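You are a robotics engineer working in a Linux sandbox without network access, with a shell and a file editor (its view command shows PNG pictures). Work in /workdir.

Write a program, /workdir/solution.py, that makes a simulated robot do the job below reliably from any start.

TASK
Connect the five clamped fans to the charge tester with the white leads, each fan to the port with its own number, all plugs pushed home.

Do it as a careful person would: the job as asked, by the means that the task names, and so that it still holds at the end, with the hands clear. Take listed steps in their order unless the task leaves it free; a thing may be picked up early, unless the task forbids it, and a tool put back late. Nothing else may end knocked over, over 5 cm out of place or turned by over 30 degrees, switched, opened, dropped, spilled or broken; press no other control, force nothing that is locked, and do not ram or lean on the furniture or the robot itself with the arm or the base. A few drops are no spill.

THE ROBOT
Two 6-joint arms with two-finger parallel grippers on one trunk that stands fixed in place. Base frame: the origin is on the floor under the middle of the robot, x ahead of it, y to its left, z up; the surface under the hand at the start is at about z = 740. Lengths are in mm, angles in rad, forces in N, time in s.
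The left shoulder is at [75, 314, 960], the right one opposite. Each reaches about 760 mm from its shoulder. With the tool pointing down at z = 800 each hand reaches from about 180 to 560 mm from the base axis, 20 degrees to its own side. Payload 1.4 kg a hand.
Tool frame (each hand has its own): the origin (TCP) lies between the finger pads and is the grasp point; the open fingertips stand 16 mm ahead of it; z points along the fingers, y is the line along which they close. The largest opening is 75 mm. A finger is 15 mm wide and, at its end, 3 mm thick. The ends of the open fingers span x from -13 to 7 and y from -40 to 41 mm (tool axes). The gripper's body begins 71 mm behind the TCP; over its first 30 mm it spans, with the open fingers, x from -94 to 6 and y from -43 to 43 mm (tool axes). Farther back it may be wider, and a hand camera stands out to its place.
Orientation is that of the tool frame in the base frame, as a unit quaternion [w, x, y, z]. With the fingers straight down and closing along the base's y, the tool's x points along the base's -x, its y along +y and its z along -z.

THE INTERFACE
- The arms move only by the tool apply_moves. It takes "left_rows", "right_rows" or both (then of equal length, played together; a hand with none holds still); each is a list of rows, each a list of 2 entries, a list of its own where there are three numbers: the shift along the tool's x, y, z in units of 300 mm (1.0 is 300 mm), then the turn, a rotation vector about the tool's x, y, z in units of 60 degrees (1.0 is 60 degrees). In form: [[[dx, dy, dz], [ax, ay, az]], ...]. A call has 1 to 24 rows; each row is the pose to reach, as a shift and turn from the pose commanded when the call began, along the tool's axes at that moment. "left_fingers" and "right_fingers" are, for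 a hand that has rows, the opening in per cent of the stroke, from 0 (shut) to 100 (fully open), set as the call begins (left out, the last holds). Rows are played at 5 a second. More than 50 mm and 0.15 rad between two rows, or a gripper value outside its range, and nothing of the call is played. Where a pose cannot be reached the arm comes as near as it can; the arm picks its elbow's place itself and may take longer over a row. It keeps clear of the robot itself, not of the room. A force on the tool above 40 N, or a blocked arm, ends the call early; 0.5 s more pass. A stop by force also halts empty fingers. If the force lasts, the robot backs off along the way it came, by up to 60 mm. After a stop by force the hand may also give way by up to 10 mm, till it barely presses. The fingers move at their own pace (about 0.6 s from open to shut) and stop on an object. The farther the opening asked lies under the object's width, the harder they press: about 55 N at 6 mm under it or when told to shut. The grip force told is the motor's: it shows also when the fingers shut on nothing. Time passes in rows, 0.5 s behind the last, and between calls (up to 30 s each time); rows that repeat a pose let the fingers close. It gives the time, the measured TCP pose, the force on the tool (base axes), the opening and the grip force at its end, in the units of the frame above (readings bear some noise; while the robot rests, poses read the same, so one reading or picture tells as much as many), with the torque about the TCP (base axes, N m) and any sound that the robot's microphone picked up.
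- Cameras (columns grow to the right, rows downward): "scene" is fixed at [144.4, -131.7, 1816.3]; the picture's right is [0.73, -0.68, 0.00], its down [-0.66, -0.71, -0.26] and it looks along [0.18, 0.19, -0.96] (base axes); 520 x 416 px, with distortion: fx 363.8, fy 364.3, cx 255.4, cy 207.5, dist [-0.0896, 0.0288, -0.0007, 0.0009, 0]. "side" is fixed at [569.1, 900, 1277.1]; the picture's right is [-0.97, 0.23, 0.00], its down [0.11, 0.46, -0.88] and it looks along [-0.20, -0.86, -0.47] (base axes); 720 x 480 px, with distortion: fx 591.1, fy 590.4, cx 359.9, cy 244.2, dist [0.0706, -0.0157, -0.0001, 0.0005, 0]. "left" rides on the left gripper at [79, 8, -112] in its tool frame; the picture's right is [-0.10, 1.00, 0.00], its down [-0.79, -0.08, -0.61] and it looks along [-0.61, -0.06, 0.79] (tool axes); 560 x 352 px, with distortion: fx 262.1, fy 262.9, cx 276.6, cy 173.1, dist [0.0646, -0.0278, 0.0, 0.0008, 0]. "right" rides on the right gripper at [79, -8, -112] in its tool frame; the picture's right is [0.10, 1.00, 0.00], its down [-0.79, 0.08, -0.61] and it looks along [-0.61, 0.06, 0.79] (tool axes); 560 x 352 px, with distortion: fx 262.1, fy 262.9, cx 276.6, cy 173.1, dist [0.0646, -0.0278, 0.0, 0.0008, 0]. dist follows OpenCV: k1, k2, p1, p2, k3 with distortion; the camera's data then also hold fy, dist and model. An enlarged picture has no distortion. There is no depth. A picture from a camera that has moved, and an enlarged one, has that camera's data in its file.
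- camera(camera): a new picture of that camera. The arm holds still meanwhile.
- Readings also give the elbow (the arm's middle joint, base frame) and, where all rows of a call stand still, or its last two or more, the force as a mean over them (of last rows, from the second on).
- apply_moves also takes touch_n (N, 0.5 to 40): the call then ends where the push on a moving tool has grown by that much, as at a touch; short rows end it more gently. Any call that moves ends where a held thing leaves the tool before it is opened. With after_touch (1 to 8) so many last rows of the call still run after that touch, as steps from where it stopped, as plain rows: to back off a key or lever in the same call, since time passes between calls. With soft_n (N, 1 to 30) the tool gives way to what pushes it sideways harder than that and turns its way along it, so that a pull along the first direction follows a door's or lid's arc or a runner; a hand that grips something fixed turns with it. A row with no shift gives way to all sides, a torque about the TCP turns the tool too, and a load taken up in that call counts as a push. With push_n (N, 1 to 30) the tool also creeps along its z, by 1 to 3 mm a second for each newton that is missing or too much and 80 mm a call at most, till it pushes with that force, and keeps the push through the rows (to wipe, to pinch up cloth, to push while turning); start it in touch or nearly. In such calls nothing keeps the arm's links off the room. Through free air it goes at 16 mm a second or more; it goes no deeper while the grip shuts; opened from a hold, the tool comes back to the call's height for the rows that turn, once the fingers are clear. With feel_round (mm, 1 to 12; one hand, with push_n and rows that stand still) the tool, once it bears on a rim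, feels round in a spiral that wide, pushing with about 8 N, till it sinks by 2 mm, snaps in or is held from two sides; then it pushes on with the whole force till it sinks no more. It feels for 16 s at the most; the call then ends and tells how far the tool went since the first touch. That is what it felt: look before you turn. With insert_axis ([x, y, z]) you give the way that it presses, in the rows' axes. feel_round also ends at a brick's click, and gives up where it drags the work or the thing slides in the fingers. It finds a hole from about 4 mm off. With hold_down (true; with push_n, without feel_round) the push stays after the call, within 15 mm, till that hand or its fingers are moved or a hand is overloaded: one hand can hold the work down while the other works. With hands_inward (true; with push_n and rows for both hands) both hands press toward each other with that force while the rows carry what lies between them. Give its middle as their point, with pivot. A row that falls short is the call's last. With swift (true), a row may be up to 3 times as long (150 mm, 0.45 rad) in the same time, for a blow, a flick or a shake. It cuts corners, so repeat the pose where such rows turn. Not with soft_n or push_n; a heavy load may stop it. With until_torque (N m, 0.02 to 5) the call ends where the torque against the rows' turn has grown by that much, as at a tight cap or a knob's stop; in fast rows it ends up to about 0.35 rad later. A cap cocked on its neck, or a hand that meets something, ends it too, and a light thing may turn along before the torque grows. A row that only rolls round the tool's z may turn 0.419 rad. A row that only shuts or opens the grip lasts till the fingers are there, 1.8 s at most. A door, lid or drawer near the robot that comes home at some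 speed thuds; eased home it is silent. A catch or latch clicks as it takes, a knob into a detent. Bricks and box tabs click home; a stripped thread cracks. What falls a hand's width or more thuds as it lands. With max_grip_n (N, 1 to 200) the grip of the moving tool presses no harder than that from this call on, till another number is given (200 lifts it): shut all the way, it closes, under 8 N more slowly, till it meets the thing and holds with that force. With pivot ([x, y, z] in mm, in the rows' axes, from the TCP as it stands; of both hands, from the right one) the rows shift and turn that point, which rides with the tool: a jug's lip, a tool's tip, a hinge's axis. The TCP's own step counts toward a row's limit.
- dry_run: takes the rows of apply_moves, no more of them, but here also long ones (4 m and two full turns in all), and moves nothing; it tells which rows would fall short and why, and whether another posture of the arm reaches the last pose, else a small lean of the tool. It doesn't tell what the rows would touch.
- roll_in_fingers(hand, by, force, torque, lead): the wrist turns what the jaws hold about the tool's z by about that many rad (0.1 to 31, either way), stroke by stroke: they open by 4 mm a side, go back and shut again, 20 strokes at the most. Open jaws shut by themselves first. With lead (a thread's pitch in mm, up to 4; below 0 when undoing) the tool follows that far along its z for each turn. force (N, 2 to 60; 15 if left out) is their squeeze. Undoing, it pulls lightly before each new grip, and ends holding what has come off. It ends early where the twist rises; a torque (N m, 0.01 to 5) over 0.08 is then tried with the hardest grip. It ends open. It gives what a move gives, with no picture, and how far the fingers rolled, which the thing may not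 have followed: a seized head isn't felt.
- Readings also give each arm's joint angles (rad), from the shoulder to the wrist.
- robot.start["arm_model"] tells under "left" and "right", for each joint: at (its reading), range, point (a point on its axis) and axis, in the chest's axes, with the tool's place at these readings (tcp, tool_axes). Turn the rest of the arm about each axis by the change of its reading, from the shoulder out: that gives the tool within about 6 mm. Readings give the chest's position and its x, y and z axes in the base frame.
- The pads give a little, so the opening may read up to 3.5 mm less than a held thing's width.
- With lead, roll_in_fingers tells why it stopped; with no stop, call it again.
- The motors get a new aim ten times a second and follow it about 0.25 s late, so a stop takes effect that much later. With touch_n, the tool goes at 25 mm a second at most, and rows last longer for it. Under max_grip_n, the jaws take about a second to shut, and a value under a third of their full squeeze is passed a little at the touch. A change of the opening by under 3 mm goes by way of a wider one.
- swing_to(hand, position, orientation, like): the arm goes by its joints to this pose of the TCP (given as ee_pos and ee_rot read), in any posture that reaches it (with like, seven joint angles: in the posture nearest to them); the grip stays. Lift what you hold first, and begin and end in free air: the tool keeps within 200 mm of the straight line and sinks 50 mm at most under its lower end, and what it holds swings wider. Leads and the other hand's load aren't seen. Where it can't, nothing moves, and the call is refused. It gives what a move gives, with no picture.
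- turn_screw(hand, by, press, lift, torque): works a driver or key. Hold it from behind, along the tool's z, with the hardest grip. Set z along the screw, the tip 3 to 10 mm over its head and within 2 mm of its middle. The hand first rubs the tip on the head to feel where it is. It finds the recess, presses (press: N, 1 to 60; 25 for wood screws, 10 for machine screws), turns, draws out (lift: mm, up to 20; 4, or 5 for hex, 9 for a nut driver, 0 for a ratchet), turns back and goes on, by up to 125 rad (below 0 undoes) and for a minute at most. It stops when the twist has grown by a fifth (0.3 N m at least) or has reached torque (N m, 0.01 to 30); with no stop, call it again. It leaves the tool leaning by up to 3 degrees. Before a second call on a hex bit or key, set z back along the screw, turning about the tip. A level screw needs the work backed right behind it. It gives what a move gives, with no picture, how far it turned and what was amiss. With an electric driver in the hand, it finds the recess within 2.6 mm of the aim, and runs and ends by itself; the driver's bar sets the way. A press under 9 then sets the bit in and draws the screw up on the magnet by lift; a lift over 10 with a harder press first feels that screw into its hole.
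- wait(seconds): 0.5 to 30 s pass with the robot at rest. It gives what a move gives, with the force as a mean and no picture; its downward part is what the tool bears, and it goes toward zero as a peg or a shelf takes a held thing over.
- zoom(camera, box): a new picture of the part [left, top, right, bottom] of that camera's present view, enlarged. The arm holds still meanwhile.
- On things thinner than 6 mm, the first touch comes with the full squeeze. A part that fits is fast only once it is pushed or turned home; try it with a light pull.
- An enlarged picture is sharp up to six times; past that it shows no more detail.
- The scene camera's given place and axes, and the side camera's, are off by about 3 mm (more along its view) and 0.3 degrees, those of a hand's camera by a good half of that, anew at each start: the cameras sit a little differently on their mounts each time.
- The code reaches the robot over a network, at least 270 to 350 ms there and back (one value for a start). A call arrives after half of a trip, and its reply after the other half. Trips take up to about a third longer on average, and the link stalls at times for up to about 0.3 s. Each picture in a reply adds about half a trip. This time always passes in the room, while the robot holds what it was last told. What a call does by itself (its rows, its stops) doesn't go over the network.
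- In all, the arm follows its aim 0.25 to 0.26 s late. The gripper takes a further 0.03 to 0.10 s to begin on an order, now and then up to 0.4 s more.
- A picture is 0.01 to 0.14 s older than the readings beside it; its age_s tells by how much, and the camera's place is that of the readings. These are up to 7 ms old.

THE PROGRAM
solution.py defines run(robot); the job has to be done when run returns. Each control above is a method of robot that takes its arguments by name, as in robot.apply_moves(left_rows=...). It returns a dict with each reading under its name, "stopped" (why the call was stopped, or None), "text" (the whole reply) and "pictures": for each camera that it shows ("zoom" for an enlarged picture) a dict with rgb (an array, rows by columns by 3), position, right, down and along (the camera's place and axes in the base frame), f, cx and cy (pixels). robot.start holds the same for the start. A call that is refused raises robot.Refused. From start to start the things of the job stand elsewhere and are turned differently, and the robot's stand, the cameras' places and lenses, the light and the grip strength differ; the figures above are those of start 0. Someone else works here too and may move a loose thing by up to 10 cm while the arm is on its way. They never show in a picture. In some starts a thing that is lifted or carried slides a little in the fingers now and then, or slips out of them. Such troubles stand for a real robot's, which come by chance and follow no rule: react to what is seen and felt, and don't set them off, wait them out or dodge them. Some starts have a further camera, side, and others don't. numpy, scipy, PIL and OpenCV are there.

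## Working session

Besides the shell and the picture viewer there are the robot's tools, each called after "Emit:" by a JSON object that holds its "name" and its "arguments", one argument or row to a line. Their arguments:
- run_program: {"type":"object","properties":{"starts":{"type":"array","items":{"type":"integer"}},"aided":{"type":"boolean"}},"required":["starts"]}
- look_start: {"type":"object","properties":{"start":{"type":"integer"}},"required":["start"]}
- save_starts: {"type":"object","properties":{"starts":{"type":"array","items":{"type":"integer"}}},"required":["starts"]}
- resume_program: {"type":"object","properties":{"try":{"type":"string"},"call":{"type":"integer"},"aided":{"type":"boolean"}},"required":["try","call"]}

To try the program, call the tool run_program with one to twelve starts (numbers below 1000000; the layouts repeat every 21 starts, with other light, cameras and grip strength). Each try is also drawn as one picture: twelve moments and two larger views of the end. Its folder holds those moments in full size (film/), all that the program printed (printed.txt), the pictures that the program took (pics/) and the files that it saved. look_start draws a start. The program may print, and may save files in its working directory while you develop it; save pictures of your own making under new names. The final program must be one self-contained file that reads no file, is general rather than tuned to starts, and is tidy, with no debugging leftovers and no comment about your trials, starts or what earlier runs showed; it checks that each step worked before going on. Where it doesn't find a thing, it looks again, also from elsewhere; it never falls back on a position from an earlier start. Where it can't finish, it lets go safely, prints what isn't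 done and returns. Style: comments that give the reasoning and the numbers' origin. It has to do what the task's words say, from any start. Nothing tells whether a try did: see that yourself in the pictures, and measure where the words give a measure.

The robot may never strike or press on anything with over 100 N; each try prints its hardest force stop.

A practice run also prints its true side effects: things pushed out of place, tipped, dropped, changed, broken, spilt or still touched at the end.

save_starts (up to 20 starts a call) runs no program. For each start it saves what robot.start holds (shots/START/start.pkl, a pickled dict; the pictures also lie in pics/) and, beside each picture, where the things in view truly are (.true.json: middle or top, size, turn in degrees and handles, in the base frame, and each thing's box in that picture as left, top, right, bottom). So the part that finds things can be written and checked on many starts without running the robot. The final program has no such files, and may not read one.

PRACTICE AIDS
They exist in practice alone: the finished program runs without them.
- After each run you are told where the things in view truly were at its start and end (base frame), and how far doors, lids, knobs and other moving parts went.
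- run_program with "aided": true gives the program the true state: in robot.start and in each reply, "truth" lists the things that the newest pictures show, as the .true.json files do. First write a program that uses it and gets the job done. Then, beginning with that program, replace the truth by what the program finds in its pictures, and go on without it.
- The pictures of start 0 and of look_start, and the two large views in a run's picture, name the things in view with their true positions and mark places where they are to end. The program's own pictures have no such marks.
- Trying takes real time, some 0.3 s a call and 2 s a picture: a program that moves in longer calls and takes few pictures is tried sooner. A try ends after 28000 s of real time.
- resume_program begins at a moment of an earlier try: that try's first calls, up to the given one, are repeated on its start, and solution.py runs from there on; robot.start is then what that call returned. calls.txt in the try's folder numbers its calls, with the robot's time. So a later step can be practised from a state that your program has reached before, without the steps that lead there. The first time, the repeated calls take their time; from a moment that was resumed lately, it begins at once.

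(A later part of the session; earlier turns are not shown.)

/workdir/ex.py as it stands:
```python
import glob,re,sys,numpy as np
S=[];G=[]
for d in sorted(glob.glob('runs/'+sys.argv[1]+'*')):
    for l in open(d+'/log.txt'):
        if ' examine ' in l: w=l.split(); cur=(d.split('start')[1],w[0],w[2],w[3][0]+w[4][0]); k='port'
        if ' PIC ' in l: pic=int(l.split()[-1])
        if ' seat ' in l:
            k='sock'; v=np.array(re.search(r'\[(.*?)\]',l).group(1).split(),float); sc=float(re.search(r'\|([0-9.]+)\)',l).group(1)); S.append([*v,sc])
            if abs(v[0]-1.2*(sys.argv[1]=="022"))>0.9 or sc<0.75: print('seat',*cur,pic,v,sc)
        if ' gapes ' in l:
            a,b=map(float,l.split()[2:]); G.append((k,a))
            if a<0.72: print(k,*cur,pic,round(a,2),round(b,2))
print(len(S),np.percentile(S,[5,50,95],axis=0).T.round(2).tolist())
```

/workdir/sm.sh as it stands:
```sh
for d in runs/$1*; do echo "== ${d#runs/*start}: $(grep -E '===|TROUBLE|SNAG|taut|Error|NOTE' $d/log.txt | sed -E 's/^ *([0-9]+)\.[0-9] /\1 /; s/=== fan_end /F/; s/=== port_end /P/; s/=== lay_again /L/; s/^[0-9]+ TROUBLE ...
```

Emit:
{"name": "run_program", "arguments": {
  "starts": [10,13,14,18,19,20,23,24,25,28,30,32]
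}}

```text
start 10: the program ran to its end; ended at 1013 s after 530 calls; force stops 0; side effects: none; picture: runs/024_start10/film.png
truly, at the start (base frame, mm): charging lead middle [259.0, 510.0, 742.0]; wide plug middle [351.0, 499.0, 744.0], turned -110.0 degrees; small plug middle [337.0, 459.0, 744.0], turned -110.0 degrees; charging lead middle [487.0, 235.0, 742.0]; wide plug middle [562.0, 290.0, 744.0], turned -67.0 degrees; small plug middle [579.0, 251.0, 744.0], turned -67.0 degrees; charging lead middle [403.0, 185.0, 742.0]; wide plug middle [461.0, 171.0, 744.0], turned -73.0 degrees; small plug middle [473.0, 131.0, 744.0], turned -73.0 degrees; charging lead middle [257.0, -197.0, 742.0]; wide plug middle [346.0, -226.0, 744.0], turned -121.0 degrees; small plug middle [324.0, -262.0, 744.0], turned -121.0 degrees; charging lead middle [517.0, -307.0, 742.0]; wide plug middle [581.0, -240.0, 744.0], turned -57.0 degrees; small plug middle [604.0, -275.0, 744.0], turned -57.0 degrees
truly, at the end (base frame, mm): charging lead middle [392.0, 122.0, 800.0]; wide plug middle [346.0, 160.0, 786.0], turned -90.0 degrees; small plug middle [513.0, 160.0, 791.0], turned -90.0 degrees; charging lead middle [378.0, 75.0, 796.0]; wide plug middle [346.0, 90.0, 786.0], turned -90.0 degrees; small plug middle [513.0, 90.0, 790.0], turned -90.0 degrees; charging lead middle [388.0, 49.0, 792.0]; wide plug middle [346.0, 20.0, 786.0], turned -90.0 degrees; small plug middle [513.0, 20.0, 790.0], turned -90.0 degrees; charging lead middle [396.0, -89.0, 792.0]; wide plug middle [346.0, -50.0, 786.0], turned -90.0 degrees; small plug middle [513.0, -50.0, 790.0], turned -90.0 degrees; charging lead middle [393.0, -157.0, 808.0]; wide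 plug middle [346.0, -120.0, 786.0], turned -90.0 degrees; small plug middle [513.0, -120.0, 790.0], turned -90.0 degrees
fans [1, 2, 3, 4, 5] ports [1, 2, 3, 4, 5]

start 13: the program ran to its end; ended at 1231 s after 609 calls; force stops 0; side effects: none; picture: runs/024_start13/film.png
truly, at the start (base frame, mm): charging lead middle [488.0, 260.0, 742.0]; wide plug middle [571.0, 308.0, 744.0], turned -67.0 degrees; small plug middle [575.0, 272.0, 744.0], turned -67.0 degrees; charging lead middle [340.0, 264.0, 742.0]; wide plug middle [419.0, 313.0, 744.0], turned -71.0 degrees; small plug middle [432.0, 274.0, 744.0], turned -71.0 degrees; charging lead middle [516.0, 195.0, 742.0]; wide plug middle [606.0, 216.0, 744.0], turned -87.0 degrees; small plug middle [606.0, 175.0, 744.0], turned -89.0 degrees; charging lead middle [369.0, -286.0, 742.0]; wide plug middle [461.0, -296.0, 744.0], turned -109.0 degrees; small plug middle [447.0, -336.0, 744.0], turned -109.0 degrees; charging lead middle [408.0, -408.0, 742.0]; wide plug middle [501.0, -399.0, 744.0], turned -98.0 degrees; small plug middle [495.0, -441.0, 744.0], turned -98.0 degrees
truly, at the end (base frame, mm): charging lead middle [446.0, -69.0, 791.0]; wide plug middle [396.0, -30.0, 786.0], turned -90.0 degrees; small plug middle [563.0, -30.0, 790.0], turned -90.0 degrees; charging lead middle [446.0, 1.0, 792.0]; wide plug middle [396.0, 40.0, 786.0], turned -90.0 degrees; small plug middle [563.0, 40.0, 791.0], turned -90.0 degrees; charging lead middle [445.0, 71.0, 792.0]; wide plug middle [396.0, 110.0, 786.0], turned -90.0 degrees; small plug middle [563.0, 110.0, 790.0], turned -90.0 degrees; charging lead middle [445.0, -210.0, 808.0]; wide plug middle [396.0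, -170.0, 786.0], turned -89.0 degrees; small plug middle [563.0, -170.0, 790.0], turned -90.0 degrees; charging lead middle [446.0, -140.0, 791.0]; wide plug middle [396.0, -100.0, 786.0], turned -90.0 degrees; small plug middle [563.0, -100.0, 791.0], turned -90.0 degrees
fans [1, 2, 3, 4, 5] ports [1, 2, 3, 4, 5]

start 14: the program ran to its end; ended at 1040 s after 504 calls; force stops 0; side effects: none; picture: runs/024_start14/film.png
truly, at the start (base frame, mm): charging lead middle [461.0, 259.0, 742.0]; wide plug middle [552.0, 241.0, 744.0], turned -114.0 degrees; small plug middle [535.0, 203.0, 744.0], turned -114.0 degrees; charging lead middle [370.0, 285.0, 743.0]; wide plug middle [461.0, 267.0, 745.0], turned -113.0 degrees; small plug middle [443.0, 229.0, 744.0], turned -115.0 degrees; charging lead middle [324.0, 132.0, 743.0]; wide plug middle [409.0, 169.0, 744.0], turned -79.0 degrees; small plug middle [417.0, 128.0, 744.0], turned -79.0 degrees; charging lead middle [388.0, -334.0, 742.0]; wide plug middle [469.0, -287.0, 744.0], turned -73.0 degrees; small plug middle [481.0, -328.0, 744.0], turned -73.0 degrees; charging lead middle [433.0, -503.0, 742.0]; wide plug middle [496.0, -434.0, 744.0], turned -55.0 degrees; small plug middle [519.0, -469.0, 744.0], turned -55.0 degrees; label feeder middle [521.0, 760.0, 777.0], turned -90.0 degrees
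truly, at the end (base frame, mm): charging lead middle [396.0, -49.0, 791.0]; wide plug middle [346.0, -10.0, 786.0], turned -90.0 degrees; small plug middle [513.0, -10.0, 791.0], turned -90.0 degrees; charging lead middle [396.0, 21.0, 791.0]; wide plug middle [346.0, 60.0, 786.0], turned -90.0 degrees; small plug middle [513.0, 60.0, 791.0], turned -90.0 degrees; charging lead middle [394.0, -119.0, 792.0]; wide plug middle [346.0, -80.0, 786.0], turned -90.0 degrees; small plug middle [513.0, -80.0, 790.0], turned -90.0 degrees; charging lead middle [394.0, -260.0, 808.0]; wide plug middle [346.0, -220.0, 786.0], turned -89.0 degrees; small plug middle [513.0, -220.0, 790.0], turned -90.0 degrees; charging lead middle [396.0, -190.0, 793.0]; wide plug middle [346.0, -150.0, 786.0], turned -90.0 degrees; small plug middle [513.0, -150.0, 790.0], turned -90.0 degrees
fans [1, 2, 3, 4, 5] ports [1, 2, 3, 4, 5]

start 18: the program ran to its end; ended at 1005 s after 477 calls; force stops 0; side effects: none; picture: runs/024_start18/film.png
truly, at the start (base frame, mm): charging lead middle [478.0, 309.0, 746.0]; wide plug middle [553.0, 362.0, 744.0], turned -70.0 degrees; small plug middle [567.0, 323.0, 744.0], turned -70.0 degrees; charging lead middle [352.0, 301.0, 742.0]; wide plug middle [439.0, 332.0, 744.0], turned -84.0 degrees; small plug middle [444.0, 290.0, 744.0], turned -84.0 degrees; charging lead middle [503.0, 233.0, 742.0]; wide plug middle [589.0, 200.0, 744.0], turned -124.0 degrees; small plug middle [566.0, 165.0, 744.0], turned -124.0 degrees; charging lead middle [452.0, -278.0, 742.0]; wide plug middle [546.0, -259.0, 744.0], turned -106.0 degrees; small plug middle [534.0, -299.0, 744.0], turned -106.0 degrees; charging lead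 middle [295.0, -469.0, 742.0]; wide plug middle [383.0, -438.0, 744.0], turned -84.0 degrees; small plug middle [387.0, -480.0, 744.0], turned -84.0 degrees
truly, at the end (base frame, mm): charging lead middle [448.0, -51.0, 795.0]; wide plug middle [396.0, -10.0, 786.0], turned -90.0 degrees; small plug middle [563.0, -10.0, 791.0], turned -90.0 degrees; charging lead middle [446.0, 20.0, 791.0]; wide plug middle [396.0, 60.0, 786.0], turned -90.0 degrees; small plug middle [563.0, 60.0, 790.0], turned -90.0 degrees; charging lead middle [444.0, -119.0, 792.0]; wide plug middle [395.0, -80.0, 786.0], turned -90.0 degrees; small plug middle [563.0, -80.0, 790.0], turned -89.0 degrees; charging lead middle [453.0, -265.0, 808.0]; wide plug middle [396.0, -220.0, 786.0], turned -89.0 degrees; small plug middle [563.0, -220.0, 790.0], turned -90.0 degrees; charging lead middle [446.0, -189.0, 792.0]; wide plug middle [396.0, -150.0, 786.0], turned -90.0 degrees; small plug middle [563.0, -150.0, 791.0], turned -90.0 degrees
fans [1, 2, 3, 4, 5] ports [1, 2, 3, 4, 5]

start 19: the program ran to its end; ended at 1748 s after 853 calls; force stops 1, the hardest at 40 N; side effects: none; picture: runs/024_start19/film.png
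truly, at the start (base frame, mm): charging lead middle [325.0, 310.0, 742.0]; wide plug middle [404.0, 359.0, 744.0], turned -71.0 degrees; small plug middle [417.0, 319.0, 744.0], turned -71.0 degrees; charging lead middle [566.0, 191.0, 742.0]; wide plug middle [631.0, 201.0, 744.0], turned -56.0 degrees; small plug middle [654.0, 166.0, 744.0], turned -56.0 degrees; charging lead middle [448.0, 135.0, 742.0]; wide plug middle [530.0, 179.0, 744.0], turned -75.0 degrees; small plug middle [541.0, 139.0, 744.0], turned -75.0 degrees; charging lead middle [365.0, -363.0, 742.0]; wide plug middle [446.0, -317.0, 744.0], turned -74.0 degrees; small plug middle [457.0, -358.0, 744.0], turned -74.0 degrees; charging lead middle [502.0, -383.0, 742.0]; wide plug middle [594.0, -358.0, 744.0], turned -94.0 degrees; small plug middle [591.0, -400.0, 744.0], turned -94.0 degrees
truly, at the end (base frame, mm): charging lead middle [325.0, 310.0, 742.0]; wide plug middle [404.0, 359.0, 744.0], turned -71.0 degrees; small plug middle [417.0, 319.0, 744.0], turned -71.0 degrees; charging lead middle [566.0, 191.0, 742.0]; wide plug middle [631.0, 201.0, 744.0], turned -56.0 degrees; small plug middle [654.0, 166.0, 744.0], turned -56.0 degrees; charging lead middle [445.0, -119.0, 791.0]; wide plug middle [396.0, -80.0, 786.0], turned -90.0 degrees; small plug middle [563.0, -80.0, 791.0], turned -89.0 degrees; charging lead middle [523.0, -162.0, 757.0]; wide plug middle [533.0, -138.0, 744.0], turned -76.0 degrees; small plug middle [512.0, -159.0, 746.0], turned -65.0 degrees; charging lead middle [440.0, -255.0, 804.0]; wide plug middle [396.0, -220.0, 786.0], turned -90.0 degrees; small plug middle [563.0, -220.0, 791.0], turned -90.0 degrees
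fans [3, 5] ports [3, 5]

start 20: the program ran to its end; ended at 1092 s after 539 calls; force stops 0; side effects: none; picture: runs/024_start20/film.png
truly, at the start (base frame, mm): charging lead middle [404.0, 376.0, 742.0]; wide plug middle [488.0, 417.0, 744.0], turned -77.0 degrees; small plug middle [497.0, 376.0, 744.0], turned -77.0 degrees; charging lead middle [523.0, 320.0, 742.0]; wide plug middle [615.0, 303.0, 744.0], turned -114.0 degrees; small plug middle [598.0, 264.0, 744.0], turned -114.0 degrees; charging lead middle [386.0, 178.0, 742.0]; wide plug middle [474.0, 207.0, 744.0], turned -85.0 degrees; small plug middle [478.0, 165.0, 744.0], turned -85.0 degrees; charging lead middle [411.0, -351.0, 742.0]; wide plug middle [502.0, -329.0, 744.0], turned -89.0 degrees; small plug middle [502.0, -371.0, 744.0], turned -89.0 degrees; charging lead middle [530.0, -399.0, 742.0]; wide plug middle [609.0, -347.0, 744.0], turned -72.0 degrees; small plug middle [621.0, -387.0, 744.0], turned -72.0 degrees
truly, at the end (base frame, mm): charging lead middle [495.0, 21.0, 792.0]; wide plug middle [446.0, 60.0, 786.0], turned -90.0 degrees; small plug middle [613.0, 60.0, 790.0], turned -90.0 degrees; charging lead middle [495.0, -50.0, 791.0]; wide plug middle [446.0, -10.0, 786.0], turned -90.0 degrees; small plug middle [613.0, -10.0, 790.0], turned -90.0 degrees; charging lead middle [496.0, -120.0, 794.0]; wide plug middle [446.0, -80.0, 786.0], turned -90.0 degrees; small plug middle [613.0, -80.0, 790.0], turned -90.0 degrees; charging lead middle [496.0, -261.0, 808.0]; wide plug middle [446.0, -220.0, 786.0], turned -90.0 degrees; small plug middle [613.0, -220.0, 790.0], turned -90.0 degrees; charging lead middle [496.0, -191.0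, 792.0]; wide plug middle [446.0, -150.0, 786.0], turned -90.0 degrees; small plug middle [613.0, -150.0, 791.0], turned -90.0 degrees
fans [1, 2, 3, 4, 5] ports [1, 2, 3, 4, 5]

start 23: the program ran to its end; ended at 1027 s after 515 calls; force stops 0; side effects: none; picture: runs/024_start23/film.png
truly, at the start (base frame, mm): charging lead middle [379.0, 366.0, 742.0]; wide plug middle [470.0, 385.0, 744.0], turned -91.0 degrees; small plug middle [469.0, 343.0, 744.0], turned -91.0 degrees; charging lead middle [310.0, 306.0, 742.0]; wide plug middle [398.0, 274.0, 744.0], turned -123.0 degrees; small plug middle [375.0, 239.0, 744.0], turned -123.0 degrees; charging lead middle [449.0, 134.0, 742.0]; wide plug middle [530.0, 169.0, 744.0], turned -70.0 degrees; small plug middle [544.0, 129.0, 744.0], turned -70.0 degrees; charging lead middle [422.0, -211.0, 791.0]; wide plug middle [491.0, -208.0, 744.0], turned -120.0 degrees; small plug middle [470.0, -245.0, 744.0], turned -120.0 degrees; charging lead middle [469.0, -375.0, 742.0]; wide plug middle [561.0, -379.0, 744.0], turned -106.0 degrees; small plug middle [550.0, -420.0, 744.0], turned -106.0 degrees
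truly, at the end (base frame, mm): charging lead middle [446.0, -49.0, 791.0]; wide plug middle [396.0, -10.0, 786.0], turned -90.0 degrees; small plug middle [563.0, -10.0, 791.0], turned -90.0 degrees; charging lead middle [446.0, 21.0, 792.0]; wide plug middle [396.0, 60.0, 786.0], turned -90.0 degrees; small plug middle [563.0, 60.0, 791.0], turned -90.0 degrees; charging lead middle [435.0, -105.0, 799.0]; wide plug middle [396.0, -80.0, 786.0], turned -90.0 degrees; small plug middle [563.0, -80.0, 791.0], turned -90.0 degrees; charging lead middle [468.0, -257.0, 840.0]; wide plug middle [396.0, -220.0, 786.0], turned -90.0 degrees; small plug middle [563.0, -220.0, 790.0], turned -90.0 degrees; charging lead middle [446.0, -189.0, 792.0]; wide plug middle [396.0, -150.0, 786.0], turned -90.0 degrees; small plug middle [563.0, -150.0, 790.0], turned -90.0 degrees
fans [1, 2, 3, 4, 5] ports [1, 2, 3, 4, 5]

start 24: the program ran to its end; ended at 1721 s after 865 calls; force stops 0; side effects: none; picture: runs/024_start24/film.png
truly, at the start (base frame, mm): charging lead middle [446.0, 478.0, 742.0]; wide plug middle [536.0, 497.0, 744.0], turned -91.0 degrees; small plug middle [535.0, 455.0, 744.0], turned -91.0 degrees; charging lead middle [416.0, 307.0, 742.0]; wide plug middle [495.0, 355.0, 744.0], turned -72.0 degrees; small plug middle [508.0, 315.0, 744.0], turned -72.0 degrees; charging lead middle [509.0, 256.0, 742.0]; wide plug middle [579.0, 317.0, 744.0], turned -62.0 degrees; small plug middle [599.0, 280.0, 744.0], turned -62.0 degrees; charging lead middle [499.0, -217.0, 742.0]; wide plug middle [585.0, -183.0, 744.0], turned -81.0 degrees; small plug middle [592.0, -224.0, 744.0], turned -81.0 degrees; charging lead middle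 [377.0, -314.0, 742.0]; wide plug middle [466.0, -286.0, 744.0], turned -85.0 degrees; small plug middle [469.0, -328.0, 744.0], turned -85.0 degrees
truly, at the end (base frame, mm): charging lead middle [503.0, 155.0, 781.0]; wide plug middle [553.0, 205.0, 748.0], turned -82.0 degrees; small plug middle [613.0, 160.0, 790.0], turned -90.0 degrees; charging lead middle [495.0, 51.0, 792.0]; wide plug middle [446.0, 90.0, 786.0], turned -90.0 degrees; small plug middle [613.0, 90.0, 790.0], turned -90.0 degrees; charging lead middle [495.0, -19.0, 792.0]; wide plug middle [446.0, 20.0, 786.0], turned -90.0 degrees; small plug middle [613.0, 20.0, 790.0], turned -90.0 degrees; charging lead middle [495.0, -160.0, 809.0]; wide plug middle [446.0, -120.0, 786.0], turned -89.0 degrees; small plug middle [613.0, -120.0, 790.0], turned -90.0 degrees; charging lead middle [496.0, -89.0, 791.0]; wide plug middle [446.0, -50.0, 786.0], turned -90.0 degrees; small plug middle [613.0, -50.0, 790.0], turned -90.0 degrees
fans [1, 2, 3, 4, 5] ports [2, 3, 4, 5]

start 25: the program ran to its end; ended at 973 s after 482 calls; force stops 0; side effects: none; picture: runs/024_start25/film.png
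truly, at the start (base frame, mm): charging lead middle [482.0, 456.0, 742.0]; wide plug middle [568.0, 420.0, 744.0], turned -126.0 degrees; small plug middle [543.0, 386.0, 744.0], turned -126.0 degrees; charging lead middle [294.0, 298.0, 742.0]; wide plug middle [381.0, 328.0, 744.0], turned -84.0 degrees; small plug middle [386.0, 286.0, 744.0], turned -84.0 degrees; charging lead middle [380.0, 196.0, 742.0]; wide plug middle [462.0, 180.0, 744.0], turned -100.0 degrees; small plug middle [455.0, 138.0, 744.0], turned -100.0 degrees; charging lead middle [398.0, -267.0, 742.0]; wide plug middle [480.0, -224.0, 744.0], turned -75.0 degrees; small plug middle [491.0, -264.0, 744.0], turned -75.0 degrees; charging lead middle [356.0, -392.0, 742.0]; wide plug middle [447.0, -410.0, 744.0], turned -114.0 degrees; small plug middle [430.0, -448.0, 744.0], turned -114.0 degrees
truly, at the end (base frame, mm): charging lead middle [446.0, 1.0, 792.0]; wide plug middle [396.0, 40.0, 786.0], turned -89.0 degrees; small plug middle [563.0, 40.0, 791.0], turned -90.0 degrees; charging lead middle [445.0, 72.0, 792.0]; wide plug middle [396.0, 110.0, 786.0], turned -90.0 degrees; small plug middle [563.0, 110.0, 790.0], turned -90.0 degrees; charging lead middle [448.0, -55.0, 792.0]; wide plug middle [396.0, -30.0, 786.0], turned -90.0 degrees; small plug middle [563.0, -30.0, 790.0], turned -90.0 degrees; charging lead middle [445.0, -211.0, 808.0]; wide plug middle [396.0, -170.0, 786.0], turned -90.0 degrees; small plug middle [563.0, -170.0, 790.0], turned -90.0 degrees; charging lead middle [446.0, -139.0, 792.0]; wide plug middle [396.0, -100.0, 786.0], turned -90.0 degrees; small plug middle [563.0, -100.0, 790.0], turned -90.0 degrees
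fans [1, 2, 3, 4, 5] ports [1, 2, 3, 4, 5]

start 28: the program ran to its end; ended at 1018 s after 498 calls; force stops 0; side effects: none; picture: runs/024_start28/film.png
truly, at the start (base frame, mm): charging lead middle [491.0, 354.0, 742.0]; wide plug middle [574.0, 397.0, 744.0], turned -76.0 degrees; small plug middle [584.0, 356.0, 744.0], turned -76.0 degrees; charging lead middle [374.0, 381.0, 743.0]; wide plug middle [466.0, 395.0, 744.0], turned -94.0 degrees; small plug middle [463.0, 353.0, 745.0], turned -94.0 degrees; charging lead middle [470.0, 212.0, 742.0]; wide plug middle [560.0, 208.0, 744.0], turned -99.0 degrees; small plug middle [553.0, 166.0, 744.0], turned -99.0 degrees; charging lead middle [452.0, -165.0, 742.0]; wide plug middle [542.0, -134.0, 744.0], turned -110.0 degrees; small plug middle [527.0, -173.0, 744.0], turned -110.0 degrees; charging lead middle [444.0, -228.0, 742.0]; wide plug middle [540.0, -234.0, 744.0], turned -127.0 degrees; small plug middle [515.0, -268.0, 744.0], turned -127.0 degrees
truly, at the end (base frame, mm): charging lead middle [446.0, 121.0, 792.0]; wide plug middle [396.0, 160.0, 786.0], turned -90.0 degrees; small plug middle [563.0, 160.0, 791.0], turned -90.0 degrees; charging lead middle [445.0, 51.0, 792.0]; wide plug middle [396.0, 90.0, 786.0], turned -90.0 degrees; small plug middle [563.0, 90.0, 791.0], turned -90.0 degrees; charging lead middle [444.0, -17.0, 793.0]; wide plug middle [396.0, 20.0, 786.0], turned -90.0 degrees; small plug middle [563.0, 20.0, 791.0], turned -90.0 degrees; charging lead middle [459.0, -167.0, 802.0]; wide plug middle [396.0, -120.0, 786.0], turned -90.0 degrees; small plug middle [563.0, -120.0, 790.0], turned -90.0 degrees; charging lead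 middle [455.0, -96.0, 789.0]; wide plug middle [396.0, -50.0, 786.0], turned -90.0 degrees; small plug middle [563.0, -50.0, 790.0], turned -90.0 degrees
fans [1, 2, 3, 4, 5] ports [1, 2, 3, 4, 5]

start 30: the program ran to its end; ended at 989 s after 498 calls; force stops 0; side effects: none; picture: runs/024_start30/film.png
truly, at the start (base frame, mm): charging lead middle [456.0, 349.0, 742.0]; wide plug middle [545.0, 350.0, 744.0], turned -93.0 degrees; small plug middle [542.0, 309.0, 744.0], turned -93.0 degrees; charging lead middle [389.0, 280.0, 742.0]; wide plug middle [477.0, 311.0, 744.0], turned -84.0 degrees; small plug middle [481.0, 269.0, 744.0], turned -84.0 degrees; charging lead middle [308.0, 175.0, 742.0]; wide plug middle [390.0, 192.0, 744.0], turned -79.0 degrees; small plug middle [402.0, 155.0, 744.0], turned -82.0 degrees; charging lead middle [387.0, -250.0, 742.0]; wide plug middle [480.0, -238.0, 744.0], turned -96.0 degrees; small plug middle [474.0, -280.0, 744.0], turned -96.0 degrees; charging lead middle [251.0, -419.0, 742.0]; wide plug middle [338.0, -386.0, 744.0], turned -82.0 degrees; small plug middle [343.0, -428.0, 744.0], turned -82.0 degrees
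truly, at the end (base frame, mm): charging lead middle [396.0, 76.0, 790.0]; wide plug middle [346.0, 110.0, 786.0], turned -90.0 degrees; small plug middle [513.0, 110.0, 790.0], turned -90.0 degrees; charging lead middle [396.0, 1.0, 792.0]; wide plug middle [346.0, 40.0, 786.0], turned -90.0 degrees; small plug middle [513.0, 40.0, 790.0], turned -90.0 degrees; charging lead middle [398.0, -59.0, 792.0]; wide plug middle [346.0, -30.0, 786.0], turned -89.0 degrees; small plug middle [513.0, -30.0, 791.0], turned -90.0 degrees; charging lead middle [394.0, -209.0, 808.0]; wide plug middle [346.0, -170.0, 786.0], turned -90.0 degrees; small plug middle [513.0, -170.0, 790.0], turned -90.0 degrees; charging lead middle [395.0, -139.0, 792.0]; wide plug middle [346.0, -100.0, 786.0], turned -90.0 degrees; small plug middle [513.0, -100.0, 790.0], turned -90.0 degrees
fans [1, 2, 3, 4, 5] ports [1, 2, 3, 4, 5]

start 32: the program ran to its end; ended at 1119 s after 545 calls; force stops 0; side effects: none; picture: runs/024_start32/film.png
truly, at the start (base frame, mm): charging lead middle [382.0, 440.0, 742.0]; wide plug middle [474.0, 445.0, 744.0], turned -100.0 degrees; small plug middle [467.0, 404.0, 744.0], turned -100.0 degrees; charging lead middle [540.0, 365.0, 742.0]; wide plug middle [619.0, 414.0, 744.0], turned -71.0 degrees; small plug middle [632.0, 374.0, 744.0], turned -71.0 degrees; charging lead middle [471.0, 265.0, 760.0]; wide plug middle [543.0, 317.0, 744.0], turned -72.0 degrees; small plug middle [556.0, 277.0, 744.0], turned -72.0 degrees; charging lead middle [505.0, -178.0, 742.0]; wide plug middle [569.0, -111.0, 744.0], turned -57.0 degrees; small plug middle [592.0, -146.0, 744.0], turned -57.0 degrees; charging lead middle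 [421.0, -248.0, 742.0]; wide plug middle [510.0, -277.0, 744.0], turned -121.0 degrees; small plug middle [488.0, -313.0, 744.0], turned -121.0 degrees
truly, at the end (base frame, mm): charging lead middle [495.0, 171.0, 792.0]; wide plug middle [446.0, 210.0, 786.0], turned -90.0 degrees; small plug middle [613.0, 210.0, 791.0], turned -90.0 degrees; charging lead middle [495.0, 101.0, 792.0]; wide plug middle [446.0, 140.0, 786.0], turned -90.0 degrees; small plug middle [613.0, 140.0, 790.0], turned -90.0 degrees; charging lead middle [502.0, 26.0, 814.0]; wide plug middle [446.0, 70.0, 786.0], turned -90.0 degrees; small plug middle [613.0, 70.0, 791.0], turned -90.0 degrees; charging lead middle [496.0, -110.0, 810.0]; wide plug middle [446.0, -70.0, 786.0], turned -90.0 degrees; small plug middle [613.0, -70.0, 790.0], turned -90.0 degrees; charging lead middle [495.0, -39.0, 792.0]; wide plug middle [446.0, 0.0, 786.0], turned -90.0 degrees; small plug middle [613.0, 0.0, 790.0], turned -90.0 degrees
fans [1, 2, 3, 4, 5] ports [1, 2, 3, 4, 5]
```

```bash
cd /workdir && ls && wc -l src/*.py && sh sm.sh 024 && python3 ps.py 024 && python3 ex.py 024
```

```text
an1.py
an10.py
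an11.py
an2.py
an3.py
an4.py
an5.py
an6.py
an7.py
an8.py
an9.py
at.py
base0.py
cal.pkl
dv.py
e1.py
e2.py
ed.py
ex.py
exp.py
expc.py
fits.py
fr.py
kin.py
lay.py
ld.py
lg.sh
mk.sh
mont.py
ov.py
pics
poses.pkl
ps.py
runs
shots
show.py
sm.sh
solution.py
src
src_016
src_017
src_020
start0
t1.py
t10.py
t11.py
t2.py
t3.py
t4.py
t5.py
t6.py
t7.py
t8.py
t9.py
tag.py
tc.py
trk.py
util.py
v
  525 src/a_core.py
  153 src/b_plug.py
  679 src/c_job.py
   40 src/dev.py
 1397 total
== 10: 7 F5;118 P5;211 F4;323 P4;407 F3;525 P3;613 F2;706 P2;786 F1;897 P1;
== 13: 6 F5;133 P5;228 F4;333 P4;428 F3;!fingers cannot get at the small plu;489 F3;586 P3;683 F2;!fingers cannot get at the small plu;715 F2;831 P2;926 F1;*not square;1008 F1;1104 P1;
== 14: 5 F5;120 P5;213 F4;314 P4;404 F3;539 P3;626 F2;727 P2;815 F1;918 P1;
== 18: 6 F5;121 P5;211 F4;313 P4;399 F3;526 P3;619 F2;707 P2;790 F1;879 P1;
== 19: 5 F5;120 P5;208 F4;!fingers do not get down beside the ;263 F4;*shape small(192.3 -89.6 -31.9|h95 p;!fingers cannot get at the wide plug;299 F4;*not square;*pop;*socket empty 5;377 === start_over 5;435 F5;*not square;511 F5;*not square;585 F5;668 P5;*not square;741 P5;831 F4;!small plug is not where it was seen;860 F4;!small plug is not where it was seen;888 F4;!small plug is not where it was seen;917 F4;!fingers cannot get at the small plu;973 F4;!small plug is not where it was seen;1000 F4;!fingers cannot get at the small plu;1034 F4;*shape small(134.6 -66.4 -26.6|h-72 ;*not square;1116 F4;*not square;1200 F4;!stopped in row 4 (right hand): the ;1270 F4;*not square;1362 F4;*not square;1455 F4;!wide plug is not where it was seen;1492 F4;!wide plug is not where it was seen;1529 F3;1646 P3;
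== 20: 6 F5;130 P5;220 F4;316 P4;399 F3;*not square;502 F3;601 P3;682 F2;777 P2;868 F1;976 P1;
== 23: 6 F5;103 P5;212 F4;307 P4;399 F3;516 P3;604 F2;712 P2;801 F1;908 P1;
== 24: 5 F5;120 P5;211 F4;330 P4;430 F3;!small plug is not where it was seen;462 F3;!wide plug is not where it was seen;506 F3;!small plug is not where it was seen;545 F3;!small plug is not where it was seen;608 F3;!small plug is not where it was seen;639 F3;!small plug is not where it was seen;683 F3;!small plug is not where it was seen;747 F3;!small plug is not where it was seen;810 F3;!small plug is not where it was seen;882 F3;!small plug is not where it was seen;951 F3;!small plug is not where it was seen;1012 F3;!small plug is not where it was seen;1077 F3;!small plug is not where it was seen;1143 F3;1345 P3;1436 F2;1538 P2;1627 F1;
== 25: 6 F5;110 P5;198 F4;295 P4;377 F3;493 P3;579 F2;664 P2;746 F1;854 P1;
== 28: 5 F5;*not square;90 F5;158 P5;257 F4;356 P4;442 F3;559 P3;643 F2;731 P2;815 F1;899 P1;
== 30: 6 F5;111 P5;195 F4;300 P4;388 F3;508 P3;590 F2;687 P2;774 F1;861 P1;
== 32: 5 F5;*not square;88 F5;175 P5;271 F4;368 P4;460 F3;582 P3;667 F2;765 P2;848 F1;*shape small(40.2 369.2 -21.2|h79 p-;*not square;915 F1;1005 P1;
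F 58 / 58 line-ups 1.6 snap at {13: 48, 16: 10}
 ok lined [-2.8 -0.1 -0.6] [1.  0.9 0.7]
 ok push 0 [2.7 0.1 0.1] [0.7 0.9 0.6] [ 1.4 -1.9 -1.9] [4.  2.7 1.1]
 ok push 1 [4.1 0.2 0.8] [0.8 1.  0.8] [ 2.5 -1.6 -1.1] [6.3 2.3 3.4]
 ok push 2 [5.2 0.1 0.4] [0.9 0.9 0.7] [ 3.2 -1.6 -1.8] [7.3 2.3 2.2]
P 57 / 57 line-ups 1.5 snap at {13: 54, 16: 3}
 ok lined [-1.5  0.1  0.5] [1.5 0.8 1. ]
 ok push 0 [ 3.5 -0.1  0.7] [1.2 0.5 0.6] [-0.4 -1.4 -0.8] [6.4 1.3 2.6]
 ok push 1 [ 5.2 -0.   0.9] [1.3 0.5 0.7] [ 0.  -1.6 -0.7] [7.1 0.9 2.7]
 ok push 2 [ 6.3 -0.1  0.8] [1.5 0.5 0.6] [ 3.2 -1.5 -0.7] [10.8  1.   2.2]
seat 19 377.0 5 TT 78 [-6.3 -0.2 -0. ] 0.09
sock 19 377.0 5 TT 78 0.08 0.09
108 [[-0.26, 0.2, 0.5], [0.1, 0.3, 0.6], [0.0, 0.1, 0.1], [1.0, 1.0, 1.0]]
```

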